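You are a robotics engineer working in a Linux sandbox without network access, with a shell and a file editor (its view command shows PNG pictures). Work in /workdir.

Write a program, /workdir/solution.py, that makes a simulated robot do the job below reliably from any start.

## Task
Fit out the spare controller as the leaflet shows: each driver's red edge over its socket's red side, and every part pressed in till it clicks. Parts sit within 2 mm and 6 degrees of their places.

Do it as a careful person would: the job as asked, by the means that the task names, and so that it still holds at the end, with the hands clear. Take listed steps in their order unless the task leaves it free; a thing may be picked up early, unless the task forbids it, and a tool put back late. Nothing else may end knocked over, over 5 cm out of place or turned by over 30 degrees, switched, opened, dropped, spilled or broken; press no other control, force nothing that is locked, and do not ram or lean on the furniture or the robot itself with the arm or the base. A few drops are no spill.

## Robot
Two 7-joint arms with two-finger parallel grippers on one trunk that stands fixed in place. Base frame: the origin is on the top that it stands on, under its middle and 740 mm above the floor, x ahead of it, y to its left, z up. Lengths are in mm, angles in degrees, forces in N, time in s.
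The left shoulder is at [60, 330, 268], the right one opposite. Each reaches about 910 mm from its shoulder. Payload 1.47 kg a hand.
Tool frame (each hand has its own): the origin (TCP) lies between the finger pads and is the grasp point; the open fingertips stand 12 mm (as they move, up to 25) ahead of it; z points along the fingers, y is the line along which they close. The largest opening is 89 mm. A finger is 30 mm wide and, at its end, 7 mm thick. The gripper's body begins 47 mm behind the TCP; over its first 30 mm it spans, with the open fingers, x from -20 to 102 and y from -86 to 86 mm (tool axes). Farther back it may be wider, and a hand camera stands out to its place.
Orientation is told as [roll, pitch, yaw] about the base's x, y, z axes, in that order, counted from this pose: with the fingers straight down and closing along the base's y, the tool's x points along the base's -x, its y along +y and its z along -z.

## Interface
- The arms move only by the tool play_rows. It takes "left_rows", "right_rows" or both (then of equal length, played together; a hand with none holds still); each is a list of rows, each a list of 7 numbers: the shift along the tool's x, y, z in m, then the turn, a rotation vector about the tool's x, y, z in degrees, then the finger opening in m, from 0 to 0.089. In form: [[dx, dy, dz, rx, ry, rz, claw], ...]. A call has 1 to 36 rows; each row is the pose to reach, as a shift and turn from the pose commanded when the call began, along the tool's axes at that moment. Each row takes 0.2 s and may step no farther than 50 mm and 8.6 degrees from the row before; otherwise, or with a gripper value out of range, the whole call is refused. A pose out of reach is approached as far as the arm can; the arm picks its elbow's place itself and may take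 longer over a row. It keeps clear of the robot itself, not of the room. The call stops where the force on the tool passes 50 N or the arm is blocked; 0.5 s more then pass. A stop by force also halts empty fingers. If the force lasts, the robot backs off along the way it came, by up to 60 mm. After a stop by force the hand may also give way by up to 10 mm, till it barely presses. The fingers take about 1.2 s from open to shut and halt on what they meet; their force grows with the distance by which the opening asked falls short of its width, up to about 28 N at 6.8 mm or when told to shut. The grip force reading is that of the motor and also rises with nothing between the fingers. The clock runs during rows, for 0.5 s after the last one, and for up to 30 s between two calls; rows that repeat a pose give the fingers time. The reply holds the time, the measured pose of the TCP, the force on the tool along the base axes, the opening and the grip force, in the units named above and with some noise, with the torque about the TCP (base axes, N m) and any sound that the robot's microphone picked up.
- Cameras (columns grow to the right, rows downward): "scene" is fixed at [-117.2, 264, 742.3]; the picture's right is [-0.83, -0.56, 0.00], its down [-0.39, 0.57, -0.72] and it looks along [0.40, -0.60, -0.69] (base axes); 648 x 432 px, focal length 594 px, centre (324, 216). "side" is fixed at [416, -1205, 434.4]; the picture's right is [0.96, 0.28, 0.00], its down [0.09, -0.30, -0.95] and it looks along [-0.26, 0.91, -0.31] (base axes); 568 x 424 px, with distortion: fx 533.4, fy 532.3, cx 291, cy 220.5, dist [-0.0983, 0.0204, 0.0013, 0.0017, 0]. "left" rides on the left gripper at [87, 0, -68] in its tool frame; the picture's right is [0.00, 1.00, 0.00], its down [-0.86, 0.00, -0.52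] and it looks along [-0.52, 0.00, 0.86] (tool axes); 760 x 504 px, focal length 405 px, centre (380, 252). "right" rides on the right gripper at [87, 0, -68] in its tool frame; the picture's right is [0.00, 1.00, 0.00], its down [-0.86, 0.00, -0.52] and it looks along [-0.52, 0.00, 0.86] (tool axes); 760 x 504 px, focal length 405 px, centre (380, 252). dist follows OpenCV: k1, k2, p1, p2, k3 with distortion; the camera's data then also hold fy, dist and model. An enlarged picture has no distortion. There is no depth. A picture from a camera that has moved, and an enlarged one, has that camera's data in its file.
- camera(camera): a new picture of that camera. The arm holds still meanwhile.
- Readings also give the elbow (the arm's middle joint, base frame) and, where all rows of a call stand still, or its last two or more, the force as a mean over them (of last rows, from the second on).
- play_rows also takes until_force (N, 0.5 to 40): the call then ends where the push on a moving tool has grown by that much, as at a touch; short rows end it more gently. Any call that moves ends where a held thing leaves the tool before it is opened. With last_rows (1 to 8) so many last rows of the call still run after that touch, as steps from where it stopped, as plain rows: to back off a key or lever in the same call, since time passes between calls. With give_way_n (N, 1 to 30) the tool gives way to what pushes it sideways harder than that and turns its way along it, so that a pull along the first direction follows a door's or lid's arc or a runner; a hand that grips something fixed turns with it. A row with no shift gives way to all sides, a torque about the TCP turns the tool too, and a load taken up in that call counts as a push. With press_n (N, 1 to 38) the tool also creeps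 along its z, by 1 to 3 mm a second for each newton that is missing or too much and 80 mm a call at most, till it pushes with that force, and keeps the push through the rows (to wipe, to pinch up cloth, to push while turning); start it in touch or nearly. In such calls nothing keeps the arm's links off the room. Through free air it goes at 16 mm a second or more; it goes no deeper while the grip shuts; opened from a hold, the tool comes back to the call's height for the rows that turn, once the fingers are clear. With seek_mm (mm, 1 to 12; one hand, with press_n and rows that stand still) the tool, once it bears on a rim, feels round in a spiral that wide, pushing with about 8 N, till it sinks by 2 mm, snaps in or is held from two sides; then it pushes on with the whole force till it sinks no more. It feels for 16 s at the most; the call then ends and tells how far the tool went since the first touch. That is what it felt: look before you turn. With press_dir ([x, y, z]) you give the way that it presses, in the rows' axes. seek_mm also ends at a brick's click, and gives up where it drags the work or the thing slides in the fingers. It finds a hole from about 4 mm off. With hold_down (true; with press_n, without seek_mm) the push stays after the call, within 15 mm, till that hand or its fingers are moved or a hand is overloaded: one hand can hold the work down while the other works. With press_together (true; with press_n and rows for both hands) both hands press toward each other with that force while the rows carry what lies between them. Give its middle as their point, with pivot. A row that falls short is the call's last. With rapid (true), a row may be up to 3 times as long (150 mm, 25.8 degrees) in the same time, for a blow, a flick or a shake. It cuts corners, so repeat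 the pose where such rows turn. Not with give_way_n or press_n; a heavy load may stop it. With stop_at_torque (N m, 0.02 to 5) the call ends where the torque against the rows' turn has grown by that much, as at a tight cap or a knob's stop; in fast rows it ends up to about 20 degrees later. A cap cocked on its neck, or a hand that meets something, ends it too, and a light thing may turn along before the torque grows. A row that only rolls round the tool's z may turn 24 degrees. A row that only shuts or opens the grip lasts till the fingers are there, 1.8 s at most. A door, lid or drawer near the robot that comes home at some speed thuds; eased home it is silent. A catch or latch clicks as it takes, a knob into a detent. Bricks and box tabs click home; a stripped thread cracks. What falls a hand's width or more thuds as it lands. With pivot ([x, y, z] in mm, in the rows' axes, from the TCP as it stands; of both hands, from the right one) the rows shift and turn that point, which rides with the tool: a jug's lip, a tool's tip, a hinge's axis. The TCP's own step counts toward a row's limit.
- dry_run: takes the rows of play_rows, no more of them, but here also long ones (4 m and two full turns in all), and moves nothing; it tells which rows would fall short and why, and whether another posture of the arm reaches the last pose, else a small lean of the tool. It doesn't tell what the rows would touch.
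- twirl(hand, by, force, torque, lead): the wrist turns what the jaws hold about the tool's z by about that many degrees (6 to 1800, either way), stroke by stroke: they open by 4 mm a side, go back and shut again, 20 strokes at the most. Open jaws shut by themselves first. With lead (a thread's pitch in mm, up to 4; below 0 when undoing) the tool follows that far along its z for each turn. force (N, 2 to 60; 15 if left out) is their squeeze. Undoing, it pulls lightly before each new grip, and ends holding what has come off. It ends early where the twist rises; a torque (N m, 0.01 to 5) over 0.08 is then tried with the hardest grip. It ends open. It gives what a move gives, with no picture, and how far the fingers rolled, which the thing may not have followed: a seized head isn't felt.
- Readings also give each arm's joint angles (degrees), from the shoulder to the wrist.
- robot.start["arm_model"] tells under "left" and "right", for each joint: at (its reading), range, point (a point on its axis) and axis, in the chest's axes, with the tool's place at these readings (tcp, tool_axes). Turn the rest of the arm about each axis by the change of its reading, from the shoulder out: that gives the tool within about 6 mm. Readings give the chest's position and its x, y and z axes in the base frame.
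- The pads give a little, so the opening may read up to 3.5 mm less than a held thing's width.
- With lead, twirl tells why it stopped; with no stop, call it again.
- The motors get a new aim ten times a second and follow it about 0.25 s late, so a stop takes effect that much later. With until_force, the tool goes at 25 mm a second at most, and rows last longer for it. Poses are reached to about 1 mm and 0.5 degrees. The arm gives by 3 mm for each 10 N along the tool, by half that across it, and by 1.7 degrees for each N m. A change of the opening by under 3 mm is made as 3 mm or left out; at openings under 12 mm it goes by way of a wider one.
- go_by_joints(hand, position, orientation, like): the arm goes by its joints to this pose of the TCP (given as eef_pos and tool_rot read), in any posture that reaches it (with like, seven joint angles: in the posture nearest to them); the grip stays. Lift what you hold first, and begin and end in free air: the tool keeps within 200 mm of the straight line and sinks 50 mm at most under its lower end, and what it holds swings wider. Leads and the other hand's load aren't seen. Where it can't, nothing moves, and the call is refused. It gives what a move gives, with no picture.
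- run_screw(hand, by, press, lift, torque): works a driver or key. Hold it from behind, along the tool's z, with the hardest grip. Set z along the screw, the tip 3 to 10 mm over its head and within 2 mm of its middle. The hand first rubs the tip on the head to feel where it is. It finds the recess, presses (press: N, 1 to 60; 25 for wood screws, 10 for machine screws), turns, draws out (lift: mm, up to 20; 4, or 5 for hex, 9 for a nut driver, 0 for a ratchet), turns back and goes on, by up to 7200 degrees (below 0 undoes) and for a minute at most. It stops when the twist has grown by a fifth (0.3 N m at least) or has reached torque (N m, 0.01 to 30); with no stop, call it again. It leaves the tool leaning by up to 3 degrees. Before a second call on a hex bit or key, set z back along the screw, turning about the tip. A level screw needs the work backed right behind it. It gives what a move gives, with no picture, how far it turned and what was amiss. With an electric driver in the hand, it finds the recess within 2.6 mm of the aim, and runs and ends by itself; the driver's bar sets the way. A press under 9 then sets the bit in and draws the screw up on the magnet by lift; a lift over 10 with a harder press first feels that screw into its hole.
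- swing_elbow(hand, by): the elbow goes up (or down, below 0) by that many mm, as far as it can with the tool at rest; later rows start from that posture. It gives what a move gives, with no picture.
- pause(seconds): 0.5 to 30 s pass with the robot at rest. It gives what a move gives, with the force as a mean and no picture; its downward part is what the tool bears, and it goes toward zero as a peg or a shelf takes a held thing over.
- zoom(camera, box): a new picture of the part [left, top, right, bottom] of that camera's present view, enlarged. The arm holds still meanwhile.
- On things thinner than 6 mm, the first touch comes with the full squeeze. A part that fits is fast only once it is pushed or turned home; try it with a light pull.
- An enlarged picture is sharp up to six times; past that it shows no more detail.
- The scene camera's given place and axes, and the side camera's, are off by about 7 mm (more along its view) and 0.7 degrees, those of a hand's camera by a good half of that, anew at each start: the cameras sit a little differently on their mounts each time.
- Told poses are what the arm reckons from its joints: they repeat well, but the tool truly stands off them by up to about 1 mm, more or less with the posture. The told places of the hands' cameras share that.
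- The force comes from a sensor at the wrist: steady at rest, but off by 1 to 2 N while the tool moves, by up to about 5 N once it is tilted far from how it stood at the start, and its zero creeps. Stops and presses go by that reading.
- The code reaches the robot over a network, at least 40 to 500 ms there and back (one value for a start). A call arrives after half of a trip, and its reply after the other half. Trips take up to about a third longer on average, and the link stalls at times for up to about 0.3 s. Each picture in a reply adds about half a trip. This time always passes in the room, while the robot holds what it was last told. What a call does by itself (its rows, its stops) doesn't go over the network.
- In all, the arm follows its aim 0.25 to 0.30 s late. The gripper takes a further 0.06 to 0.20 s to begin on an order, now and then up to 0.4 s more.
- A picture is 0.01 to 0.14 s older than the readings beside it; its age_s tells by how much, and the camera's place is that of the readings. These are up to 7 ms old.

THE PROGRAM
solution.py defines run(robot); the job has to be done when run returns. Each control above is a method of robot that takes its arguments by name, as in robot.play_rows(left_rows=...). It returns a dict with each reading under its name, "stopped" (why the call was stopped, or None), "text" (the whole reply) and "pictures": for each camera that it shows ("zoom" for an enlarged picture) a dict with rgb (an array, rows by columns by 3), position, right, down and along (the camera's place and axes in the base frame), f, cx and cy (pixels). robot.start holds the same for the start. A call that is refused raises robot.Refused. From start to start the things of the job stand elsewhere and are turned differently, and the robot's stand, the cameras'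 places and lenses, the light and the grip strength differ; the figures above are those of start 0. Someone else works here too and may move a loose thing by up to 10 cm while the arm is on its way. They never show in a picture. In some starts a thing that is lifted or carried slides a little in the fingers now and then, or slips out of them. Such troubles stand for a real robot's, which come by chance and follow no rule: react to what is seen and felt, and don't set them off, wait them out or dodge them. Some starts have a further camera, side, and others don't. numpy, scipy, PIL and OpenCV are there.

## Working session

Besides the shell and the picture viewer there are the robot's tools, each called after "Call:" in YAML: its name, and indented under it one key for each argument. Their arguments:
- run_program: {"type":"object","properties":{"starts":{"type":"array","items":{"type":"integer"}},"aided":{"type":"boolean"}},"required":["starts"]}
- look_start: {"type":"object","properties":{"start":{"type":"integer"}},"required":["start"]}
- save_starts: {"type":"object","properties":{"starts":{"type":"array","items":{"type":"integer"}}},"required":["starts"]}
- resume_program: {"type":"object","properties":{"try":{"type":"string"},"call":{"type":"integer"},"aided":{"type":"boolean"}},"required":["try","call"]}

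Start 0 reads:
time_s: 0.0
left_eef_pos: [462.5, -17.4, 243.7]
left_tool_rot: [0.0, 0.0, 0.0]
left_contact_force: [0.0, -0.1, 0.0]
left_torque: [0.01, -0.01, 0.0]
left_width: 88.8
left_grip_force: 0.0
left_joint angles: [30.7, 11.4, 11.1, 100.5, -2.4, 68.3, -137.6]
left_elbow: [147.9, 266.0, 545.2]
right_eef_pos: [68.1, -730.7, 328.0]
right_tool_rot: [-0.1, -0.1, 0.0]
right_contact_force: [0.0, -0.1, 0.0]
right_torque: [0.03, 0.0, 0.0]
right_width: 88.8
right_grip_force: 0.1
right_joint angles: [-87.0, -15.3, -1.6, 116.4, -0.3, 78.8, 91.5]
right_elbow: [57.0, -302.9, 564.1]
chest position: [0.0, -0.2, 268.1]
chest axes: [[1.0, 0.0, 0.0], [0.0, 1.0, 0.0], [0.0, 0.0, 1.0]]
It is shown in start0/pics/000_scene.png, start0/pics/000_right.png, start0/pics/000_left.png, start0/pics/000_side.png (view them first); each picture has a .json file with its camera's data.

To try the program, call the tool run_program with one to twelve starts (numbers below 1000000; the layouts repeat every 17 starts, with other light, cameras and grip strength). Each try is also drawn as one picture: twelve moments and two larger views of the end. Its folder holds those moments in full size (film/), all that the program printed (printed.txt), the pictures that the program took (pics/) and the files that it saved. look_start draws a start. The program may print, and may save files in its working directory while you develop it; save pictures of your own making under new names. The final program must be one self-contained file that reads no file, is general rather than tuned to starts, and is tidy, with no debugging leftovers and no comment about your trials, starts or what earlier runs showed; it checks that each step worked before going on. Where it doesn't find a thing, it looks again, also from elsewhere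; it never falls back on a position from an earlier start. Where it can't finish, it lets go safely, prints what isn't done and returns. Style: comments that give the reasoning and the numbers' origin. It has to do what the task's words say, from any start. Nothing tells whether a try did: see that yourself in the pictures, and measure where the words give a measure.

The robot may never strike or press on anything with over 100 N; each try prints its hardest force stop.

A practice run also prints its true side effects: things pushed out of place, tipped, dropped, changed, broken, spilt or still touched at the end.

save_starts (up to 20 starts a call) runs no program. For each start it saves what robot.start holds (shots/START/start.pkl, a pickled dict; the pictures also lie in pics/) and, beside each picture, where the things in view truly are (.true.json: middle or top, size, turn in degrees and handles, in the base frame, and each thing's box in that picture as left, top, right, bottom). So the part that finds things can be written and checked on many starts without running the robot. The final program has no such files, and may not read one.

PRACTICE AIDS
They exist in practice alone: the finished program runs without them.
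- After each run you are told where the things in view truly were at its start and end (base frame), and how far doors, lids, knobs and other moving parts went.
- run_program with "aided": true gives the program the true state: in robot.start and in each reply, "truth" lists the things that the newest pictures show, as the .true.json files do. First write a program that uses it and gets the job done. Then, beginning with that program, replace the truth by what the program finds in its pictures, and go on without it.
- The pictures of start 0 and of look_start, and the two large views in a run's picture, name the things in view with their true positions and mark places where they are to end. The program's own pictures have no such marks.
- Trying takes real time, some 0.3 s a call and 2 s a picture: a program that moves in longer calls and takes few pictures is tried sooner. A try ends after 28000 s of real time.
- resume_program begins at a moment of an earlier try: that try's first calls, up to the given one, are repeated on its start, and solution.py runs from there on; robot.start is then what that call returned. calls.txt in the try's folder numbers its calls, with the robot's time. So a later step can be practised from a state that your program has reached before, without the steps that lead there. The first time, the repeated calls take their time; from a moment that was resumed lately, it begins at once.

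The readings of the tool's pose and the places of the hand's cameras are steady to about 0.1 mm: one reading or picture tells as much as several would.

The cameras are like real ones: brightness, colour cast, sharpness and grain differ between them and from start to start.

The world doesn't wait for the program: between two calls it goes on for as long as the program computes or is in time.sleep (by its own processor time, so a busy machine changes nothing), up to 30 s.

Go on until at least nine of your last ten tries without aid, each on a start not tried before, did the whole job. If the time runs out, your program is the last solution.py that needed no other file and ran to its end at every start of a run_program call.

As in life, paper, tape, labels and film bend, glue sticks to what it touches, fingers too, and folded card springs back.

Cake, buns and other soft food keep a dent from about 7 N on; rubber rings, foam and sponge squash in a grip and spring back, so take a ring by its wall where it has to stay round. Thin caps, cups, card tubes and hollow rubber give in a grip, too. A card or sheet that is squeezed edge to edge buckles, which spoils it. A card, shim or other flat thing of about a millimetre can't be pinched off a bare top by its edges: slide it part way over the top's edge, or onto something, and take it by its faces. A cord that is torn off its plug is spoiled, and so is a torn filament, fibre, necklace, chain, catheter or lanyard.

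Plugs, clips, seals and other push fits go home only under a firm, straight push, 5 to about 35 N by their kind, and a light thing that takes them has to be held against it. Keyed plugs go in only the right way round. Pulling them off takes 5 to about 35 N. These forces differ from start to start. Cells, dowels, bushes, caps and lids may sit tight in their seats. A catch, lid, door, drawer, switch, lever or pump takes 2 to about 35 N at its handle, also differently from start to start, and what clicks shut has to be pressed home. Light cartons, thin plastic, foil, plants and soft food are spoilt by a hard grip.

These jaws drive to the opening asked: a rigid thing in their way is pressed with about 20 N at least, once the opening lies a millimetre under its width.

```bash
cd /workdir; ls -laR . | head -50; cat start0/pics/*.json; nproc; free -g; python3 -c "import cv2, scipy, numpy; print(cv2.__version__, scipy.__version__, numpy.__version__)"
```

```text
.:
total 16
drwxr-xr-x  4 agent agent 4096 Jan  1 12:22 .
drwxr-xr-x 22 root  root  4096 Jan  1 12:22 ..
drwxr-xr-x  2 agent agent 4096 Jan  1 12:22 pics
drwxr-xr-x  3 agent agent 4096 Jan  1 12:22 start0

./pics:
total 8
drwxr-xr-x 2 agent agent 4096 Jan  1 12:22 .
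drwxr-xr-x 4 agent agent 4096 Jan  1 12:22 ..

./start0:
total 12
drwxr-xr-x 3 agent agent 4096 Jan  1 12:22 .
drwxr-xr-x 4 agent agent 4096 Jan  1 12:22 ..
drwxr-xr-x 2 agent agent 4096 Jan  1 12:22 pics

./start0/pics:
total 1740
drwxr-xr-x 2 agent agent   4096 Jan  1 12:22 .
drwxr-xr-x 3 agent agent   4096 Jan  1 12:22 ..
-rw-r--r-- 1 agent agent    194 Jan  1  1970 000_left.json
-rw-r--r-- 1 agent agent 499986 Jan  1  1970 000_left.png
-rw-r--r-- 1 agent agent    193 Jan  1  1970 000_right.json
-rw-r--r-- 1 agent agent 434988 Jan  1  1970 000_right.png
-rw-r--r-- 1 agent agent    195 Jan  1  1970 000_scene.json
-rw-r--r-- 1 agent agent 486019 Jan  1  1970 000_scene.png
-rw-r--r-- 1 agent agent    270 Jan  1  1970 000_side.json
-rw-r--r-- 1 agent agent 324106 Jan  1  1970 000_side.png
{"position": [375.9, -16.9, 311.0], "right": [0.0014, 1.0, -0.0007], "down": [0.8555, -0.0009, 0.5179], "along": [0.5179, -0.0014, -0.8555], "f": 405.2, "cx": 380.0, "cy": 252.0, "age_s": 0.039}{"position": [-18.3, -730.1, 394.8], "right": [0.0008, 1.0, -0.0019], "down": [0.8548, 0.0002, 0.5191], "along": [0.5191, -0.002, -0.8548], "f": 405.2, "cx": 380.0, "cy": 252.0, "age_s": 0.025}{"position": [-117.2, 264.0, 742.3], "right": [-0.8279, -0.5609, 0.0], "down": [-0.3893, 0.5745, -0.72], "along": [0.4039, -0.5961, -0.6939], "f": 593.5, "cx": 324.0, "cy": 216.0, "age_s": 0.066}{"position": [416.0, -1205.0, 434.4], "right": [0.9606, 0.278, 0.0], "down": [0.086, -0.297, -0.951], "along": [-0.2644, 0.9135, -0.3092], "f": 533.4, "cx": 291.0, "cy": 220.5, "fy": 532.3, "dist": [-0.0983, 0.0204, 0.0013, 0.0017, 0], "model": "radial", "age_s": 0.085}2
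               total        used        free      shared  buff/cache   available
Mem:               3           0           3           0           0           3
Swap:              0           0           0
4.12.0 1.16.1 2.3.5
```

View /workdir/start0/pics/000_scene.png

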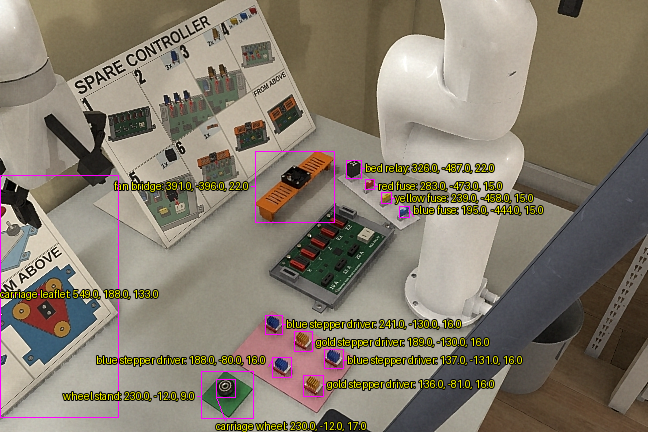

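View /workdir/start0/pics/000_left.png

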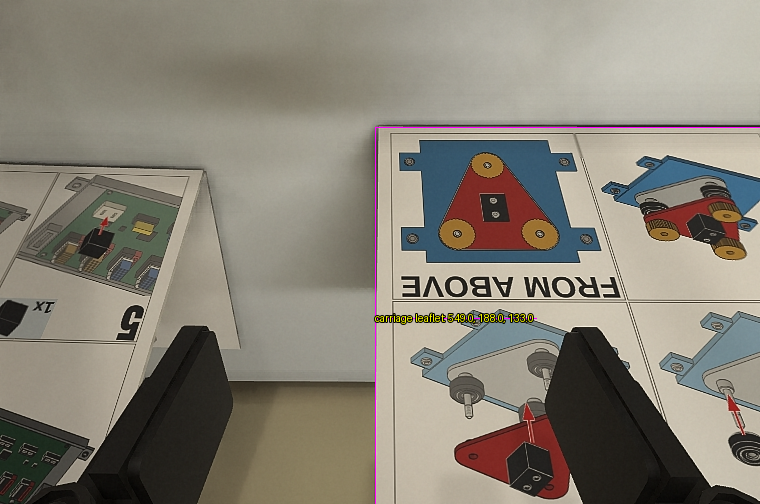

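View /workdir/start0/pics/000_right.png

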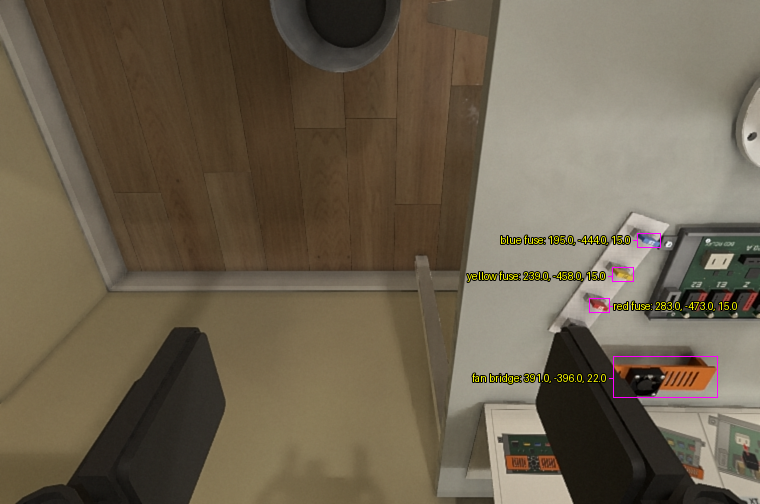

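View /workdir/start0/pics/000_side.png

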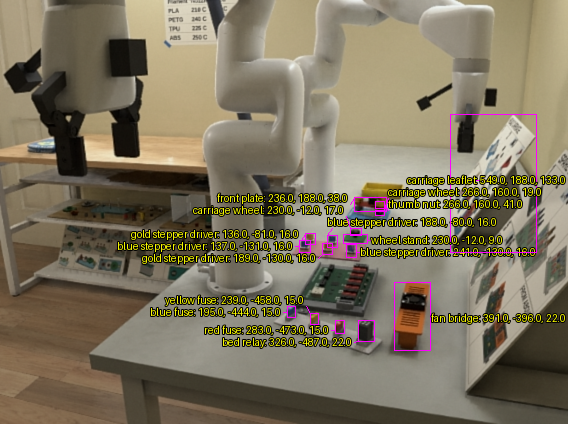

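Call:
save_starts:
  starts: [0,1,2,3,4,5,6,7,8,9,10,11,12,13,14,15,16]

```text
shots/0: start.pkl, pics/000_scene.true.json, pics/000_right.true.json, pics/000_left.true.json, pics/000_side.true.json
shots/1: start.pkl, pics/000_scene.true.json, pics/000_right.true.json, pics/000_left.true.json, pics/000_side.true.json
shots/2: start.pkl, pics/000_scene.true.json, pics/000_right.true.json, pics/000_left.true.json, pics/000_side.true.json
shots/3: start.pkl, pics/000_scene.true.json, pics/000_right.true.json, pics/000_left.true.json, pics/000_side.true.json
shots/4: start.pkl, pics/000_scene.true.json, pics/000_right.true.json, pics/000_left.true.json, pics/000_side.true.json
shots/5: start.pkl, pics/000_scene.true.json, pics/000_right.true.json, pics/000_left.true.json, pics/000_side.true.json
shots/6: start.pkl, pics/000_scene.true.json, pics/000_right.true.json, pics/000_left.true.json, pics/000_side.true.json
shots/7: start.pkl, pics/000_scene.true.json, pics/000_right.true.json, pics/000_left.true.json, pics/000_side.true.json
shots/8: start.pkl, pics/000_scene.true.json, pics/000_right.true.json, pics/000_left.true.json, pics/000_side.true.json
shots/9: start.pkl, pics/000_scene.true.json, pics/000_right.true.json, pics/000_left.true.json, pics/000_side.true.json
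shots/10: start.pkl, pics/000_scene.true.json, pics/000_right.true.json, pics/000_left.true.json, pics/000_side.true.json
shots/11: start.pkl, pics/000_scene.true.json, pics/000_right.true.json, pics/000_left.true.json, pics/000_side.true.json
shots/12: start.pkl, pics/000_scene.true.json, pics/000_right.true.json, pics/000_left.true.json, pics/000_side.true.json
shots/13: start.pkl, pics/000_scene.true.json, pics/000_right.true.json, pics/000_left.true.json, pics/000_side.true.json
shots/14: start.pkl, pics/000_scene.true.json, pics/000_right.true.json, pics/000_left.true.json, pics/000_side.true.json
shots/15: start.pkl, pics/000_scene.true.json, pics/000_right.true.json, pics/000_left.true.json, pics/000_side.true.json
shots/16: start.pkl, pics/000_scene.true.json, pics/000_right.true.json, pics/000_left.true.json, pics/000_side.true.json
```

```bash
cd /workdir; ls shots/0 shots/0/pics; cat shots/0/pics/000_scene.true.json; echo; python3 -c "
import pickle
s=pickle.load(open('shots/0/start.pkl','rb'))
for k,v in s.items():
    if k=='pictures':
        for c,p in v.items(): print(c,{a:(b if a!='rgb' else b.shape) for a,b in p.items()})
    else: print(k,':',v)
"
```

```text
shots/0:
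pics
start.pkl

shots/0/pics:
000_left.json
000_left.png
000_left.true.json
000_right.json
000_right.png
000_right.true.json
000_scene.json
000_scene.png
000_scene.true.json
000_side.json
000_side.png
000_side.true.json
{"time_s": 0.0, "things": [{"name": "blue stepper driver", "centre": [137.0, -131.0, 16.0], "size": [16.0, 20.0, 23.0], "yaw": -90.0, "tilt": 0, "foot_top_z": [4.0, 27.0], "box": [324, 349, 343, 368]}, {"name": "blue stepper driver", "centre": [188.0, -80.0, 16.0], "size": [16.0, 20.0, 23.0], "yaw": -90.0, "tilt": 0, "foot_top_z": [4.0, 27.0], "box": [272, 357, 291, 377]}, {"name": "blue stepper driver", "centre": [241.0, -130.0, 16.0], "size": [16.0, 20.0, 23.0], "yaw": -90.0, "tilt": 0, "foot_top_z": [4.0, 27.0], "box": [265, 315, 282, 334]}, {"name": "gold stepper driver", "centre": [189.0, -130.0, 16.0], "size": [16.0, 20.0, 23.0], "yaw": -90.0, "tilt": 0, "foot_top_z": [4.0, 27.0], "box": [294, 331, 312, 351]}, {"name": "gold stepper driver", "centre": [136.0, -81.0, 16.0], "size": [16.0, 20.0, 23.0], "yaw": -90.0, "tilt": 0, "foot_top_z": [4.0, 27.0], "box": [303, 375, 323, 396]}, {"name": "red fuse", "centre": [283.0, -473.0, 15.0], "size": [19.0, 5.0, 19.0], "yaw": -108.0, "tilt": 0, "foot_top_z": [6.0, 25.0], "box": [365, 179, 374, 189]}, {"name": "blue fuse", "centre": [195.0, -444.0, 15.0], "size": [19.0, 5.0, 19.0], "yaw": -108.0, "tilt": 0, "foot_top_z": [6.0, 25.0], "box": [399, 206, 409, 217]}, {"name": "yellow fuse", "centre": [239.0, -458.0, 15.0], "size": [19.0, 5.0, 19.0], "yaw": -108.0, "tilt": 0, "foot_top_z": [6.0, 25.0], "box": [381, 192, 391, 203]}, {"name": "bed relay", "centre": [326.0, -487.0, 22.0], "size": [22.0, 16.0, 32.0], "yaw": -108.0, "tilt": 0, "foot_top_z": [6.0, 38.0], "box": [346, 160, 361, 178]}, {"name": "fan bridge",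 "centre": [391.0, -396.0, 22.0], "size": [184.0, 42.0, 44.0], "yaw": -91.0, "tilt": 0, "foot_top_z": [0.0, 45.0], "box": [255, 151, 334, 222]}, {"name": "carriage leaflet", "centre": [549.0, 188.0, 133.0], "size": [420.0, 193.0, 265.0], "yaw": -90.0, "tilt": 0, "foot_top_z": [0.0, 265.0], "box": [0, 175, 118, 417]}, {"name": "carriage wheel", "centre": [230.0, -12.0, 17.0], "size": [24.0, 24.0, 10.0], "yaw": -90.0, "tilt": 0, "foot_top_z": [12.0, 22.0], "box": [216, 379, 235, 397]}, {"name": "thumb nut", "centre": [266.0, 160.0, 41.0], "size": [25.0, 25.0, 14.0], "yaw": -90.0, "tilt": 0, "foot_top_z": [34.0, 48.0]}, {"name": "wheel stand", "centre": [230.0, -12.0, 9.0], "size": [50.0, 50.0, 17.0], "yaw": -90.0, "tilt": 0, "foot_top_z": [0.0, 17.0], "box": [201, 371, 253, 418]}, {"name": "carriage wheel", "centre": [266.0, 160.0, 19.0], "size": [24.0, 24.0, 10.0], "yaw": -90.0, "tilt": 0, "foot_top_z": [14.0, 24.0]}, {"name": "front plate", "centre": [236.0, 188.0, 38.0], "size": [80.0, 85.0, 27.0], "yaw": -90.0, "tilt": 0, "foot_top_z": [24.0, 51.0]}]}
stopped : None
text : time_s: 0.0
left_eef_pos: [462.5, -17.4, 243.7]
left_tool_rot: [0.0, 0.0, 0.0]
left_contact_force: [0.0, -0.1, 0.0]
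left_torque: [0.01, -0.01, 0.0]
left_width: 88.8
left_grip_force: 0.0
left_joint angles: [30.7, 11.4, 11.1, 100.5, -2.4, 68.3, -137.6]
left_elbow: [147.9, 266.0, 545.2]
right_eef_pos: [68.1, -730.7, 328.0]
right_tool_rot: [-0.1, -0.1, 0.0]
right_contact_force: [0.0, -0.1, 0.0]
right_torque: [0.03, 0.0, 0.0]
right_width: 88.8
right_grip_force: 0.1
right_joint angles: [-87.0, -15.3, -1.6, 116.4, -0.3, 78.8, 91.5]
right_elbow: [57.0, -302.9, 564.1]
chest position: [0.0, -0.2, 268.1]
chest axes: [[1.0, 0.0, 0.0], [0.0, 1.0, 0.0], [0.0, 0.0, 1.0]]
time_s : 0.0
left_eef_pos : [462.5, -17.4, 243.7]
left_tool_rot : [0.0, 0.0, 0.0]
left_contact_force : [0.0, -0.1, 0.0]
left_torque : [0.01, -0.01, 0.0]
left_width : 88.8
left_grip_force : 0.0
left_joint angles : [30.7, 11.4, 11.1, 100.5, -2.4, 68.3, -137.6]
left_elbow : [147.9, 266.0, 545.2]
right_eef_pos : [68.1, -730.7, 328.0]
right_tool_rot : [-0.1, -0.1, 0.0]
right_contact_force : [0.0, -0.1, 0.0]
right_torque : [0.03, 0.0, 0.0]
right_width : 88.8
right_grip_force : 0.1
right_joint angles : [-87.0, -15.3, -1.6, 116.4, -0.3, 78.8, 91.5]
right_elbow : [57.0, -302.9, 564.1]
chest position : [0.0, -0.2, 268.1]
chest axes : [[1.0, 0.0, 0.0], [0.0, 1.0, 0.0], [0.0, 0.0, 1.0]]
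scene {'position': array([-117.2,  264. ,  742.3]), 'right': array([-0.8279, -0.5609,  0.    ]), 'down': array([-0.3893,  0.5745, -0.72  ]), 'along': array([ 0.4039, -0.5961, -0.6939]), 'f': 593.5, 'cx': 324.0, 'cy': 216.0, 'age_s': 0.066, 'rgb': (432, 648, 3)}
right {'position': array([ -18.3, -730.1,  394.8]), 'right': array([ 8.0e-04,  1.0e+00, -1.9e-03]), 'down': array([8.548e-01, 2.000e-04, 5.191e-01]), 'along': array([ 0.5191, -0.002 , -0.8548]), 'f': 405.2, 'cx': 380.0, 'cy': 252.0, 'age_s': 0.025, 'rgb': (504, 760, 3)}
left {'position': array([375.9, -16.9, 311. ]), 'right': array([ 1.4e-03,  1.0e+00, -7.0e-04]), 'down': array([ 0.8555, -0.0009,  0.5179]), 'along': array([ 0.5179, -0.0014, -0.8555]), 'f': 405.2, 'cx': 380.0, 'cy': 252.0, 'age_s': 0.039, 'rgb': (504, 760, 3)}
side {'position': array([  416. , -1205. ,   434.4]), 'right': array([0.9606, 0.278 , 0.    ]), 'down': array([ 0.086, -0.297, -0.951]), 'along': array([-0.2644,  0.9135, -0.3092]), 'f': 533.4, 'cx': 291.0, 'cy': 220.5, 'fy': 532.3, 'dist': array([-0.0983,  0.0204,  0.0013,  0.0017,  0.    ]), 'model': 'radial', 'age_s': 0.085, 'rgb': (424, 568, 3)}
arm_model : {'left': {'at': [30.74, 11.43, 11.07, 100.48, -2.37, 68.27, -137.57], 'range': [[-175.0, 175.0], [-116.0, 118.0], [-175.0, 175.0], [-3.0, 181.0], [-175.0, 175.0], [-95.0, 178.0], [-175.0, 175.0]], 'point': [[60.0, 330.0, 0.0], [60.0, 330.0, 0.0], [109.9, 300.3, 287.2], [148.2, 265.8, 277.0], [406.2, 34.0, 222.4], [406.2, 34.0, 222.4], [462.3, -17.4, 125.4]], 'axis': [[0.0, 0.0, -1.0], [0.5111, 0.8595, 0.0], [-0.1704, 0.1013, -0.9802], [0.6634, 0.7473, -0.0381], [-0.6855, 0.6273, 0.3696], [0.6753, 0.7376, 0.0004], [-0.0009, 0.0002, 1.0]], 'slides': [False, False, False, False, False, False, False], 'tcp': [462.5, -17.4, -24.4], 'tool_axes':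 [[-1.0, 0.0007, -0.0009], [0.0007, 1.0, -0.0002], [0.0009, -0.0002, -1.0]]}, 'right': {'at': [-87.03, -15.3, -1.63, 116.39, -0.31, 78.81, 91.46], 'range': [[-175.0, 175.0], [-116.0, 118.0], [-175.0, 175.0], [-3.0, 181.0], [-175.0, 175.0], [-95.0, 178.0], [-175.0, 175.0]], 'point': [[60.0, -330.0, 0.0], [60.0, -330.0, 0.0], [56.0, -252.8, 282.6], [57.1, -303.4, 296.5], [65.6, -654.3, 306.7], [65.6, -654.3, 306.7], [67.7, -730.4, 209.8]], 'axis': [[0.0, 0.0, 1.0], [0.9987, 0.0518, 0.0], [-0.0137, 0.2636, 0.9645], [0.9997, 0.0244, 0.0075], [0.0253, -0.981, -0.1924], [0.9997, 0.0254, 0.0021], [0.0022, -0.0016, -1.0]], 'slides': [False, False, False, False, False, False, False], 'tcp': [68.1, -730.7, 60.0], 'tool_axes': [[-1.0, 0.0001, -0.0022], [0.0001, 1.0, -0.0016], [0.0022, -0.0016, -1.0]]}}
```

```bash
cd /workdir; cat > ov.py <<'E'
import pickle, numpy as np, cv2, json
ims=[]
for s in range(17):
    d=pickle.load(open(f'shots/{s}/start.pkl','rb'))
    p=d['pictures']['scene']
    print(s,list(d['pictures']),p['rgb'].shape,p['position'],p['f'],d['left_eef_pos'],d['right_eef_pos'],d['right_tool_rot'],d['chest position'], d['pictures']['right']['rgb'].shape,d['pictures']['right']['f'])
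    ims.append(cv2.resize(p['rgb'][...,::-1],(648,432)))
for k in range(3):
    a=ims[k*6:k*6+6]
    while len(a)<6:a.append(a[0]*0)
    cv2.imwrite(f'pics/ov{k}.png',np.vstack([np.hstack(a[:3]),np.hstack(a[3:])]))
for s in range(17):
    T={}
    for c in ['scene','right','left','side']:
        try: t=json.load(open(f'shots/{s}/pics/000_{c}.true.json'))
        except: continue
        for x in t['things']: T[(x['name'],tuple(x['centre']))]=x
    print('---',s)
    for k,x in sorted(T.items()):
        if any(w in x['name'] for w in ['carriage','wheel','thumb','front plate']): continue
        print('  ',x['name'],x['centre'],x['yaw'],x['size'] if s==0 or 'driver' not in x['name'] and 'fuse' not in x['name'] else '')
E
python3 ov.py
```

```text
0 ['scene', 'right', 'left', 'side'] (432, 648, 3) [-117.2  264.   742.3] 593.5 [462.5, -17.4, 243.7] [68.1, -730.7, 328.0] [-0.1, -0.1, 0.0] [0.0, -0.2, 268.1] (504, 760, 3) 405.2
1 ['scene', 'right', 'left', 'side'] (432, 648, 3) [-153.1 -840.1  669.6] 581.5 [462.3, -17.9, 259.3] [363.5, -432.8, 312.4] [0.0, 0.0, 0.0] [0.1, -0.0, 268.0] (504, 760, 3) 405.2
2 ['scene', 'right', 'left', 'side'] (432, 648, 3) [  134.1 -1012.3   801.6] 593.5 [453.6, -91.2, 280.9] [68.3, -730.4, 279.4] [0.0, 0.0, 0.0] [0.1, -0.1, 268.0] (504, 760, 3) 405.2
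3 ['scene', 'right', 'left', 'side'] (432, 648, 3) [ 386.9 -855.8  922.8] 593.5 [459.9, -56.8, 220.9] [68.3, -730.5, 331.0] [-0.1, 0.0, 0.0] [-0.1, -0.0, 268.3] (504, 760, 3) 405.2
4 ['scene', 'right', 'left', 'side'] (432, 648, 3) [472.8  69.6 919.8] 566.4 [462.3, -20.1, 312.6] [68.6, -730.7, 290.1] [0.0, 0.0, 0.1] [-0.0, 0.1, 268.0] (504, 760, 3) 405.2
5 ['scene', 'right', 'left', 'side'] (432, 648, 3) [-106.8  -46.   784.1] 324.8 [384.1, -76.8, 321.8] [68.4, -730.5, 313.9] [0.0, 0.0, 0.0] [0.0, 0.1, 268.1] (504, 760, 3) 405.2
6 ['scene', 'right', 'left', 'side'] (432, 648, 3) [ 445.2 -876.1  868. ] 508.9 [390.3, -29.6, 330.2] [68.4, -730.4, 280.2] [0.0, 0.0, 0.0] [-0.1, 0.0, 268.0] (504, 760, 3) 405.2
7 ['scene', 'right', 'left', 'side'] (432, 648, 3) [  296.2 -1058.1   747.1] 593.5 [462.5, -8.4, 245.3] [68.4, -729.9, 265.7] [0.0, 0.0, 0.1] [-0.1, -0.0, 268.2] (504, 760, 3) 405.2
8 ['scene', 'right', 'left', 'side'] (432, 648, 3) [-112.3  -62.5  793.2] 262.8 [390.0, -36.7, 319.5] [68.1, -730.4, 284.5] [0.0, 0.1, 0.0] [0.1, -0.1, 268.1] (504, 760, 3) 405.2
9 ['scene', 'right', 'left', 'side'] (432, 648, 3) [ 211.8 -911.2  869.5] 593.5 [462.2, -17.8, 270.6] [68.2, -730.9, 321.2] [0.0, 0.0, 0.0] [-0.0, -0.3, 268.1] (504, 760, 3) 405.2
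10 ['scene', 'right', 'left', 'side'] (432, 648, 3) [  108.8 -1152.5   642.1] 593.5 [454.1, -87.1, 266.1] [68.5, -730.4, 245.9] [0.0, 0.0, 0.0] [-0.0, -0.0, 268.0] (504, 760, 3) 405.2
11 ['scene', 'right', 'left', 'side'] (432, 648, 3) [-117.9  256.7  613.3] 593.5 [390.3, -32.4, 304.7] [69.3, -730.3, 287.5] [0.0, 0.0, 0.1] [0.1, -0.1, 268.0] (504, 760, 3) 405.2
12 ['scene', 'right', 'left', 'side'] (432, 648, 3) [ 491.8 -852.3  846.7] 579.9 [390.4, -33.4, 324.7] [68.4, -730.3, 255.9] [0.0, 0.0, 0.0] [-0.1, -0.1, 267.9] (504, 760, 3) 405.2
13 ['scene', 'right', 'left', 'side'] (432, 648, 3) [  25.5 -657.9 1028.1] 518.7 [462.6, -2.5, 329.3] [68.2, -730.7, 349.8] [0.1, -0.1, -0.1] [0.1, 0.2, 268.0] (504, 760, 3) 405.2
14 ['scene', 'right', 'left', 'side'] (432, 648, 3) [ 604.3 -827.8  820.7] 526.7 [459.5, -54.4, 220.6] [68.2, -730.2, 281.2] [0.1, 0.0, 0.0] [-0.0, -0.1, 268.0] (504, 760, 3) 405.2
15 ['scene', 'right', 'left', 'side'] (432, 648, 3) [  387.  -1027.    786.2] 593.5 [462.0, -25.3, 272.3] [68.5, -730.4, 350.9] [0.0, 0.0, 0.0] [0.1, 0.2, 268.0] (504, 760, 3) 405.2
16 ['scene', 'right', 'left', 'side'] (432, 648, 3) [-158.   239.   657.8] 593.5 [453.8, -89.4, 273.5] [68.4, -730.8, 255.8] [-0.1, 0.0, 0.0] [0.1, -0.1, 267.9] (504, 760, 3) 405.2
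--- 0
   bed relay [326.0, -487.0, 22.0] -108.0 [22.0, 16.0, 32.0]
   blue fuse [195.0, -444.0, 15.0] -108.0 [19.0, 5.0, 19.0]
   blue stepper driver [137.0, -131.0, 16.0] -90.0 [16.0, 20.0, 23.0]
   blue stepper driver [188.0, -80.0, 16.0] -90.0 [16.0, 20.0, 23.0]
   blue stepper driver [241.0, -130.0, 16.0] -90.0 [16.0, 20.0, 23.0]
   fan bridge [391.0, -396.0, 22.0] -91.0 [184.0, 42.0, 44.0]
   gold stepper driver [136.0, -81.0, 16.0] -90.0 [16.0, 20.0, 23.0]
   gold stepper driver [189.0, -130.0, 16.0] -90.0 [16.0, 20.0, 23.0]
   red fuse [283.0, -473.0, 15.0] -108.0 [19.0, 5.0, 19.0]
   yellow fuse [239.0, -458.0, 15.0] -108.0 [19.0, 5.0, 19.0]
--- 1
   bed relay [419.0, -555.0, 22.0] -73.0 [22.0, 16.0, 32.0]
   blue fuse [287.0, -595.0, 15.0] -73.0 
   blue stepper driver [232.0, -239.0, 16.0] -86.0 
   blue stepper driver [281.0, -186.0, 16.0] -86.0 
   blue stepper driver [336.0, -232.0, 16.0] -86.0 
   controller leaflet [588.0, -387.0, 133.0] -95.0 [420.0, 193.0, 265.0]
   fan bridge [377.0, -378.0, 22.0] -60.0 [184.0, 42.0, 44.0]
   fuse stand [353.0, -575.0, 7.0] -73.0 
   gold stepper driver [229.0, -190.0, 16.0] -86.0 
   gold stepper driver [284.0, -236.0, 16.0] -86.0 
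   red fuse [375.0, -568.0, 15.0] -73.0 
   yellow fuse [331.0, -581.0, 15.0] -73.0 
--- 2
   bed relay [346.0, -602.0, 22.0] -113.0 [22.0, 16.0, 32.0]
   blue fuse [219.0, -548.0, 15.0] -113.0 
   blue stepper driver [181.0, -239.0, 16.0] -96.0 
   blue stepper driver [238.0, -195.0, 16.0] -96.0 
   blue stepper driver [284.0, -251.0, 16.0] -96.0 
   controller leaflet [539.0, -379.0, 133.0] -82.0 [420.0, 193.0, 265.0]
   fan bridge [369.0, -406.0, 22.0] -87.0 [184.0, 42.0, 44.0]
   gold stepper driver [186.0, -190.0, 16.0] -96.0 
   gold stepper driver [232.0, -245.0, 16.0] -96.0 
   red fuse [304.0, -584.0, 15.0] -113.0 
   yellow fuse [261.0, -566.0, 15.0] -113.0 
--- 3
   bed relay [215.0, -618.0, 22.0] -104.0 [22.0, 16.0, 32.0]
   blue fuse [81.0, -584.0, 15.0] -104.0 
   blue stepper driver [241.0, -240.0, 16.0] -100.0 
   blue stepper driver [301.0, -199.0, 16.0] -100.0 
   blue stepper driver [343.0, -258.0, 16.0] -100.0 
   fan bridge [314.0, -430.0, 22.0] -108.0 [184.0, 42.0, 44.0]
   gold stepper driver [250.0, -190.0, 16.0] -100.0 
   gold stepper driver [292.0, -249.0, 16.0] -100.0 
   red fuse [171.0, -607.0, 15.0] -104.0 
   yellow fuse [126.0, -596.0, 15.0] -104.0 
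--- 4
   bed relay [382.0, -575.0, 22.0] -92.0 [22.0, 16.0, 32.0]
   blue fuse [244.0, -569.0, 15.0] -92.0 
   blue stepper driver [193.0, -248.0, 16.0] -95.0 
   blue stepper driver [249.0, -203.0, 16.0] -95.0 
   blue stepper driver [297.0, -257.0, 16.0] -95.0 
   fan bridge [375.0, -411.0, 22.0] -99.0 [184.0, 42.0, 44.0]
   gold stepper driver [198.0, -198.0, 16.0] -95.0 
   gold stepper driver [245.0, -252.0, 16.0] -95.0 
   red fuse [336.0, -573.0, 15.0] -92.0 
   yellow fuse [290.0, -571.0, 15.0] -92.0 
--- 5
   bed relay [280.0, -575.0, 22.0] -86.0 [22.0, 16.0, 32.0]
   blue fuse [142.0, -585.0, 15.0] -86.0 
   blue stepper driver [134.0, -230.0, 16.0] -101.0 
   blue stepper driver [194.0, -191.0, 16.0] -101.0 
   blue stepper driver [236.0, -250.0, 16.0] -101.0 
   fan bridge [342.0, -405.0, 22.0] -90.0 [184.0, 42.0, 44.0]
   gold stepper driver [143.0, -181.0, 16.0] -101.0 
   gold stepper driver [185.0, -240.0, 16.0] -101.0 
   red fuse [234.0, -578.0, 15.0] -86.0 
   yellow fuse [188.0, -582.0, 15.0] -86.0 
--- 6
   bed relay [253.0, -600.0, 22.0] -91.0 [22.0, 16.0, 32.0]
   blue fuse [115.0, -597.0, 15.0] -91.0 
   blue stepper driver [284.0, -258.0, 16.0] -91.0 
   blue stepper driver [337.0, -209.0, 16.0] -91.0 
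   blue stepper driver [388.0, -260.0, 16.0] -91.0 
   fan bridge [366.0, -442.0, 22.0] -121.0 [184.0, 42.0, 44.0]
   fuse stand [184.0, -599.0, 7.0] -91.0 
   gold stepper driver [285.0, -208.0, 16.0] -91.0 
   gold stepper driver [336.0, -259.0, 16.0] -91.0 
   red fuse [207.0, -599.0, 15.0] -91.0 
   yellow fuse [161.0, -598.0, 15.0] -91.0 
--- 7
   antistatic mat [236.0, -127.0, 2.0] -101.0 [100.0, 150.0, 4.0]
   bed relay [349.0, -544.0, 22.0] -114.0 [22.0, 16.0, 32.0]
   blue fuse [223.0, -487.0, 15.0] -114.0 
   blue stepper driver [180.0, -141.0, 16.0] -101.0 
   blue stepper driver [241.0, -102.0, 16.0] -101.0 
   blue stepper driver [282.0, -161.0, 16.0] -101.0 
   fan bridge [331.0, -320.0, 22.0] -88.0 [184.0, 42.0, 44.0]
   gold stepper driver [189.0, -92.0, 16.0] -101.0 
   gold stepper driver [231.0, -151.0, 16.0] -101.0 
   red fuse [307.0, -525.0, 15.0] -114.0 
   yellow fuse [265.0, -506.0, 15.0] -114.0 
--- 8
   bed relay [228.0, -561.0, 22.0] -80.0 [22.0, 16.0, 32.0]
   blue fuse [92.0, -585.0, 15.0] -80.0 
   blue stepper driver [139.0, -252.0, 16.0] -98.0 
   blue stepper driver [197.0, -209.0, 16.0] -98.0 
   blue stepper driver [242.0, -266.0, 16.0] -98.0 
   fan bridge [383.0, -342.0, 22.0] -117.0 [184.0, 42.0, 44.0]
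   fuse stand [160.0, -573.0, 7.0] -80.0 
   gold stepper driver [146.0, -202.0, 16.0] -98.0 
   gold stepper driver [190.0, -259.0, 16.0] -98.0 
   red fuse [182.0, -569.0, 15.0] -80.0 
   yellow fuse [137.0, -577.0, 15.0] -80.0 
--- 9
   bed relay [382.0, -559.0, 22.0] -64.0 [22.0, 16.0, 32.0]
   blue fuse [258.0, -619.0, 15.0] -64.0 
   blue stepper driver [254.0, -244.0, 16.0] -85.0 
   blue stepper driver [302.0, -189.0, 16.0] -85.0 
   blue stepper driver [358.0, -235.0, 16.0] -85.0 
   fan bridge [372.0, -414.0, 22.0] -79.0 [184.0, 42.0, 44.0]
   gold stepper driver [250.0, -194.0, 16.0] -85.0 
   gold stepper driver [306.0, -239.0, 16.0] -85.0 
   red fuse [341.0, -579.0, 15.0] -64.0 
   yellow fuse [299.0, -599.0, 15.0] -64.0 
--- 10
   bed relay [290.0, -586.0, 22.0] -64.0 [22.0, 16.0, 32.0]
   blue fuse [166.0, -646.0, 15.0] -64.0 
   blue stepper driver [148.0, -250.0, 16.0] -87.0 
   blue stepper driver [197.0, -198.0, 16.0] -87.0 
   blue stepper driver [252.0, -245.0, 16.0] -87.0 
   fan bridge [312.0, -438.0, 22.0] -108.0 [184.0, 42.0, 44.0]
   fuse stand [228.0, -616.0, 7.0] -64.0 
   gold stepper driver [145.0, -200.0, 16.0] -87.0 
   gold stepper driver [200.0, -248.0, 16.0] -87.0 
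   red fuse [249.0, -606.0, 15.0] -64.0 
   yellow fuse [207.0, -626.0, 15.0] -64.0 
--- 11
   bed relay [387.0, -555.0, 22.0] -73.0 [22.0, 16.0, 32.0]
   blue fuse [255.0, -596.0, 15.0] -73.0 
   blue stepper driver [237.0, -239.0, 16.0] -103.0 
   blue stepper driver [299.0, -202.0, 16.0] -103.0 
   blue stepper driver [338.0, -262.0, 16.0] -103.0 
   fan bridge [353.0, -401.0, 22.0] -94.0 [184.0, 42.0, 44.0]
   gold stepper driver [248.0, -190.0, 16.0] -103.0 
   gold stepper driver [287.0, -250.0, 16.0] -103.0 
   red fuse [343.0, -568.0, 15.0] -73.0 
   yellow fuse [299.0, -582.0, 15.0] -73.0 
--- 12
   bed relay [307.0, -608.0, 22.0] -81.0 [22.0, 16.0, 32.0]
   blue fuse [171.0, -630.0, 15.0] -81.0 
   blue stepper driver [182.0, -256.0, 16.0] -77.0 
   blue stepper driver [222.0, -196.0, 16.0] -77.0 
   blue stepper driver [284.0, -233.0, 16.0] -77.0 
   fan bridge [361.0, -401.0, 22.0] -77.0 [184.0, 42.0, 44.0]
   fuse stand [239.0, -619.0, 7.0] -81.0 
   gold stepper driver [171.0, -207.0, 16.0] -77.0 
   gold stepper driver [233.0, -244.0, 16.0] -77.0 
   red fuse [262.0, -615.0, 15.0] -81.0 
   yellow fuse [216.0, -623.0, 15.0] -81.0 
--- 13
   bed relay [323.0, -604.0, 22.0] -109.0 [22.0, 16.0, 32.0]
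   blue fuse [192.0, -559.0, 15.0] -109.0 
   blue stepper driver [266.0, -244.0, 16.0] -98.0 
   blue stepper driver [325.0, -202.0, 16.0] -98.0 
   blue stepper driver [369.0, -259.0, 16.0] -98.0 
   fan bridge [377.0, -396.0, 22.0] -77.0 [184.0, 42.0, 44.0]
   gold stepper driver [273.0, -195.0, 16.0] -98.0 
   gold stepper driver [318.0, -251.0, 16.0] -98.0 
   red fuse [279.0, -589.0, 15.0] -109.0 
   yellow fuse [236.0, -574.0, 15.0] -109.0 
--- 14
   bed relay [325.0, -535.0, 22.0] -115.0 [22.0, 16.0, 32.0]
   blue fuse [199.0, -477.0, 15.0] -115.0 
   blue stepper driver [141.0, -159.0, 16.0] -82.0 
   blue stepper driver [185.0, -103.0, 16.0] -82.0 
   blue stepper driver [244.0, -145.0, 16.0] -82.0 
   controller leaflet [558.0, -315.0, 133.0] -74.0 [420.0, 193.0, 265.0]
   fan bridge [352.0, -299.0, 22.0] -92.0 [184.0, 42.0, 44.0]
   gold stepper driver [134.0, -110.0, 16.0] -82.0 
   gold stepper driver [192.0, -152.0, 16.0] -82.0 
   red fuse [283.0, -516.0, 15.0] -115.0 
   yellow fuse [241.0, -497.0, 15.0] -115.0 
--- 15
   bed relay [248.0, -618.0, 22.0] -98.0 [22.0, 16.0, 32.0]
   blue fuse [112.0, -598.0, 15.0] -98.0 
   blue stepper driver [177.0, -263.0, 16.0] -97.0 
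   blue stepper driver [235.0, -219.0, 16.0] -97.0 
   blue stepper driver [280.0, -275.0, 16.0] -97.0 
   fan bridge [347.0, -493.0, 22.0] -107.0 [184.0, 42.0, 44.0]
   gold stepper driver [183.0, -213.0, 16.0] -97.0 
   gold stepper driver [229.0, -269.0, 16.0] -97.0 
   red fuse [203.0, -611.0, 15.0] -98.0 
   yellow fuse [157.0, -605.0, 15.0] -98.0 
--- 16
   antistatic mat [194.0, -127.0, 2.0] -100.0 [100.0, 150.0, 4.0]
   bed relay [356.0, -450.0, 22.0] -70.0 [22.0, 16.0, 32.0]
   blue fuse [226.0, -497.0, 15.0] -70.0 
   blue stepper driver [138.0, -142.0, 16.0] -100.0 
   blue stepper driver [198.0, -102.0, 16.0] -100.0 
   blue stepper driver [241.0, -160.0, 16.0] -100.0 
   controller leaflet [561.0, -298.0, 133.0] -85.0 [420.0, 193.0, 265.0]
   fan bridge [358.0, -294.0, 22.0] -79.0 [184.0, 42.0, 44.0]
   fuse stand [291.0, -473.0, 7.0] -70.0 
   gold stepper driver [147.0, -93.0, 16.0] -100.0 
   gold stepper driver [189.0, -151.0, 16.0] -100.0 
   red fuse [313.0, -465.0, 15.0] -70.0 
   yellow fuse [270.0, -481.0, 15.0] -70.0 
```

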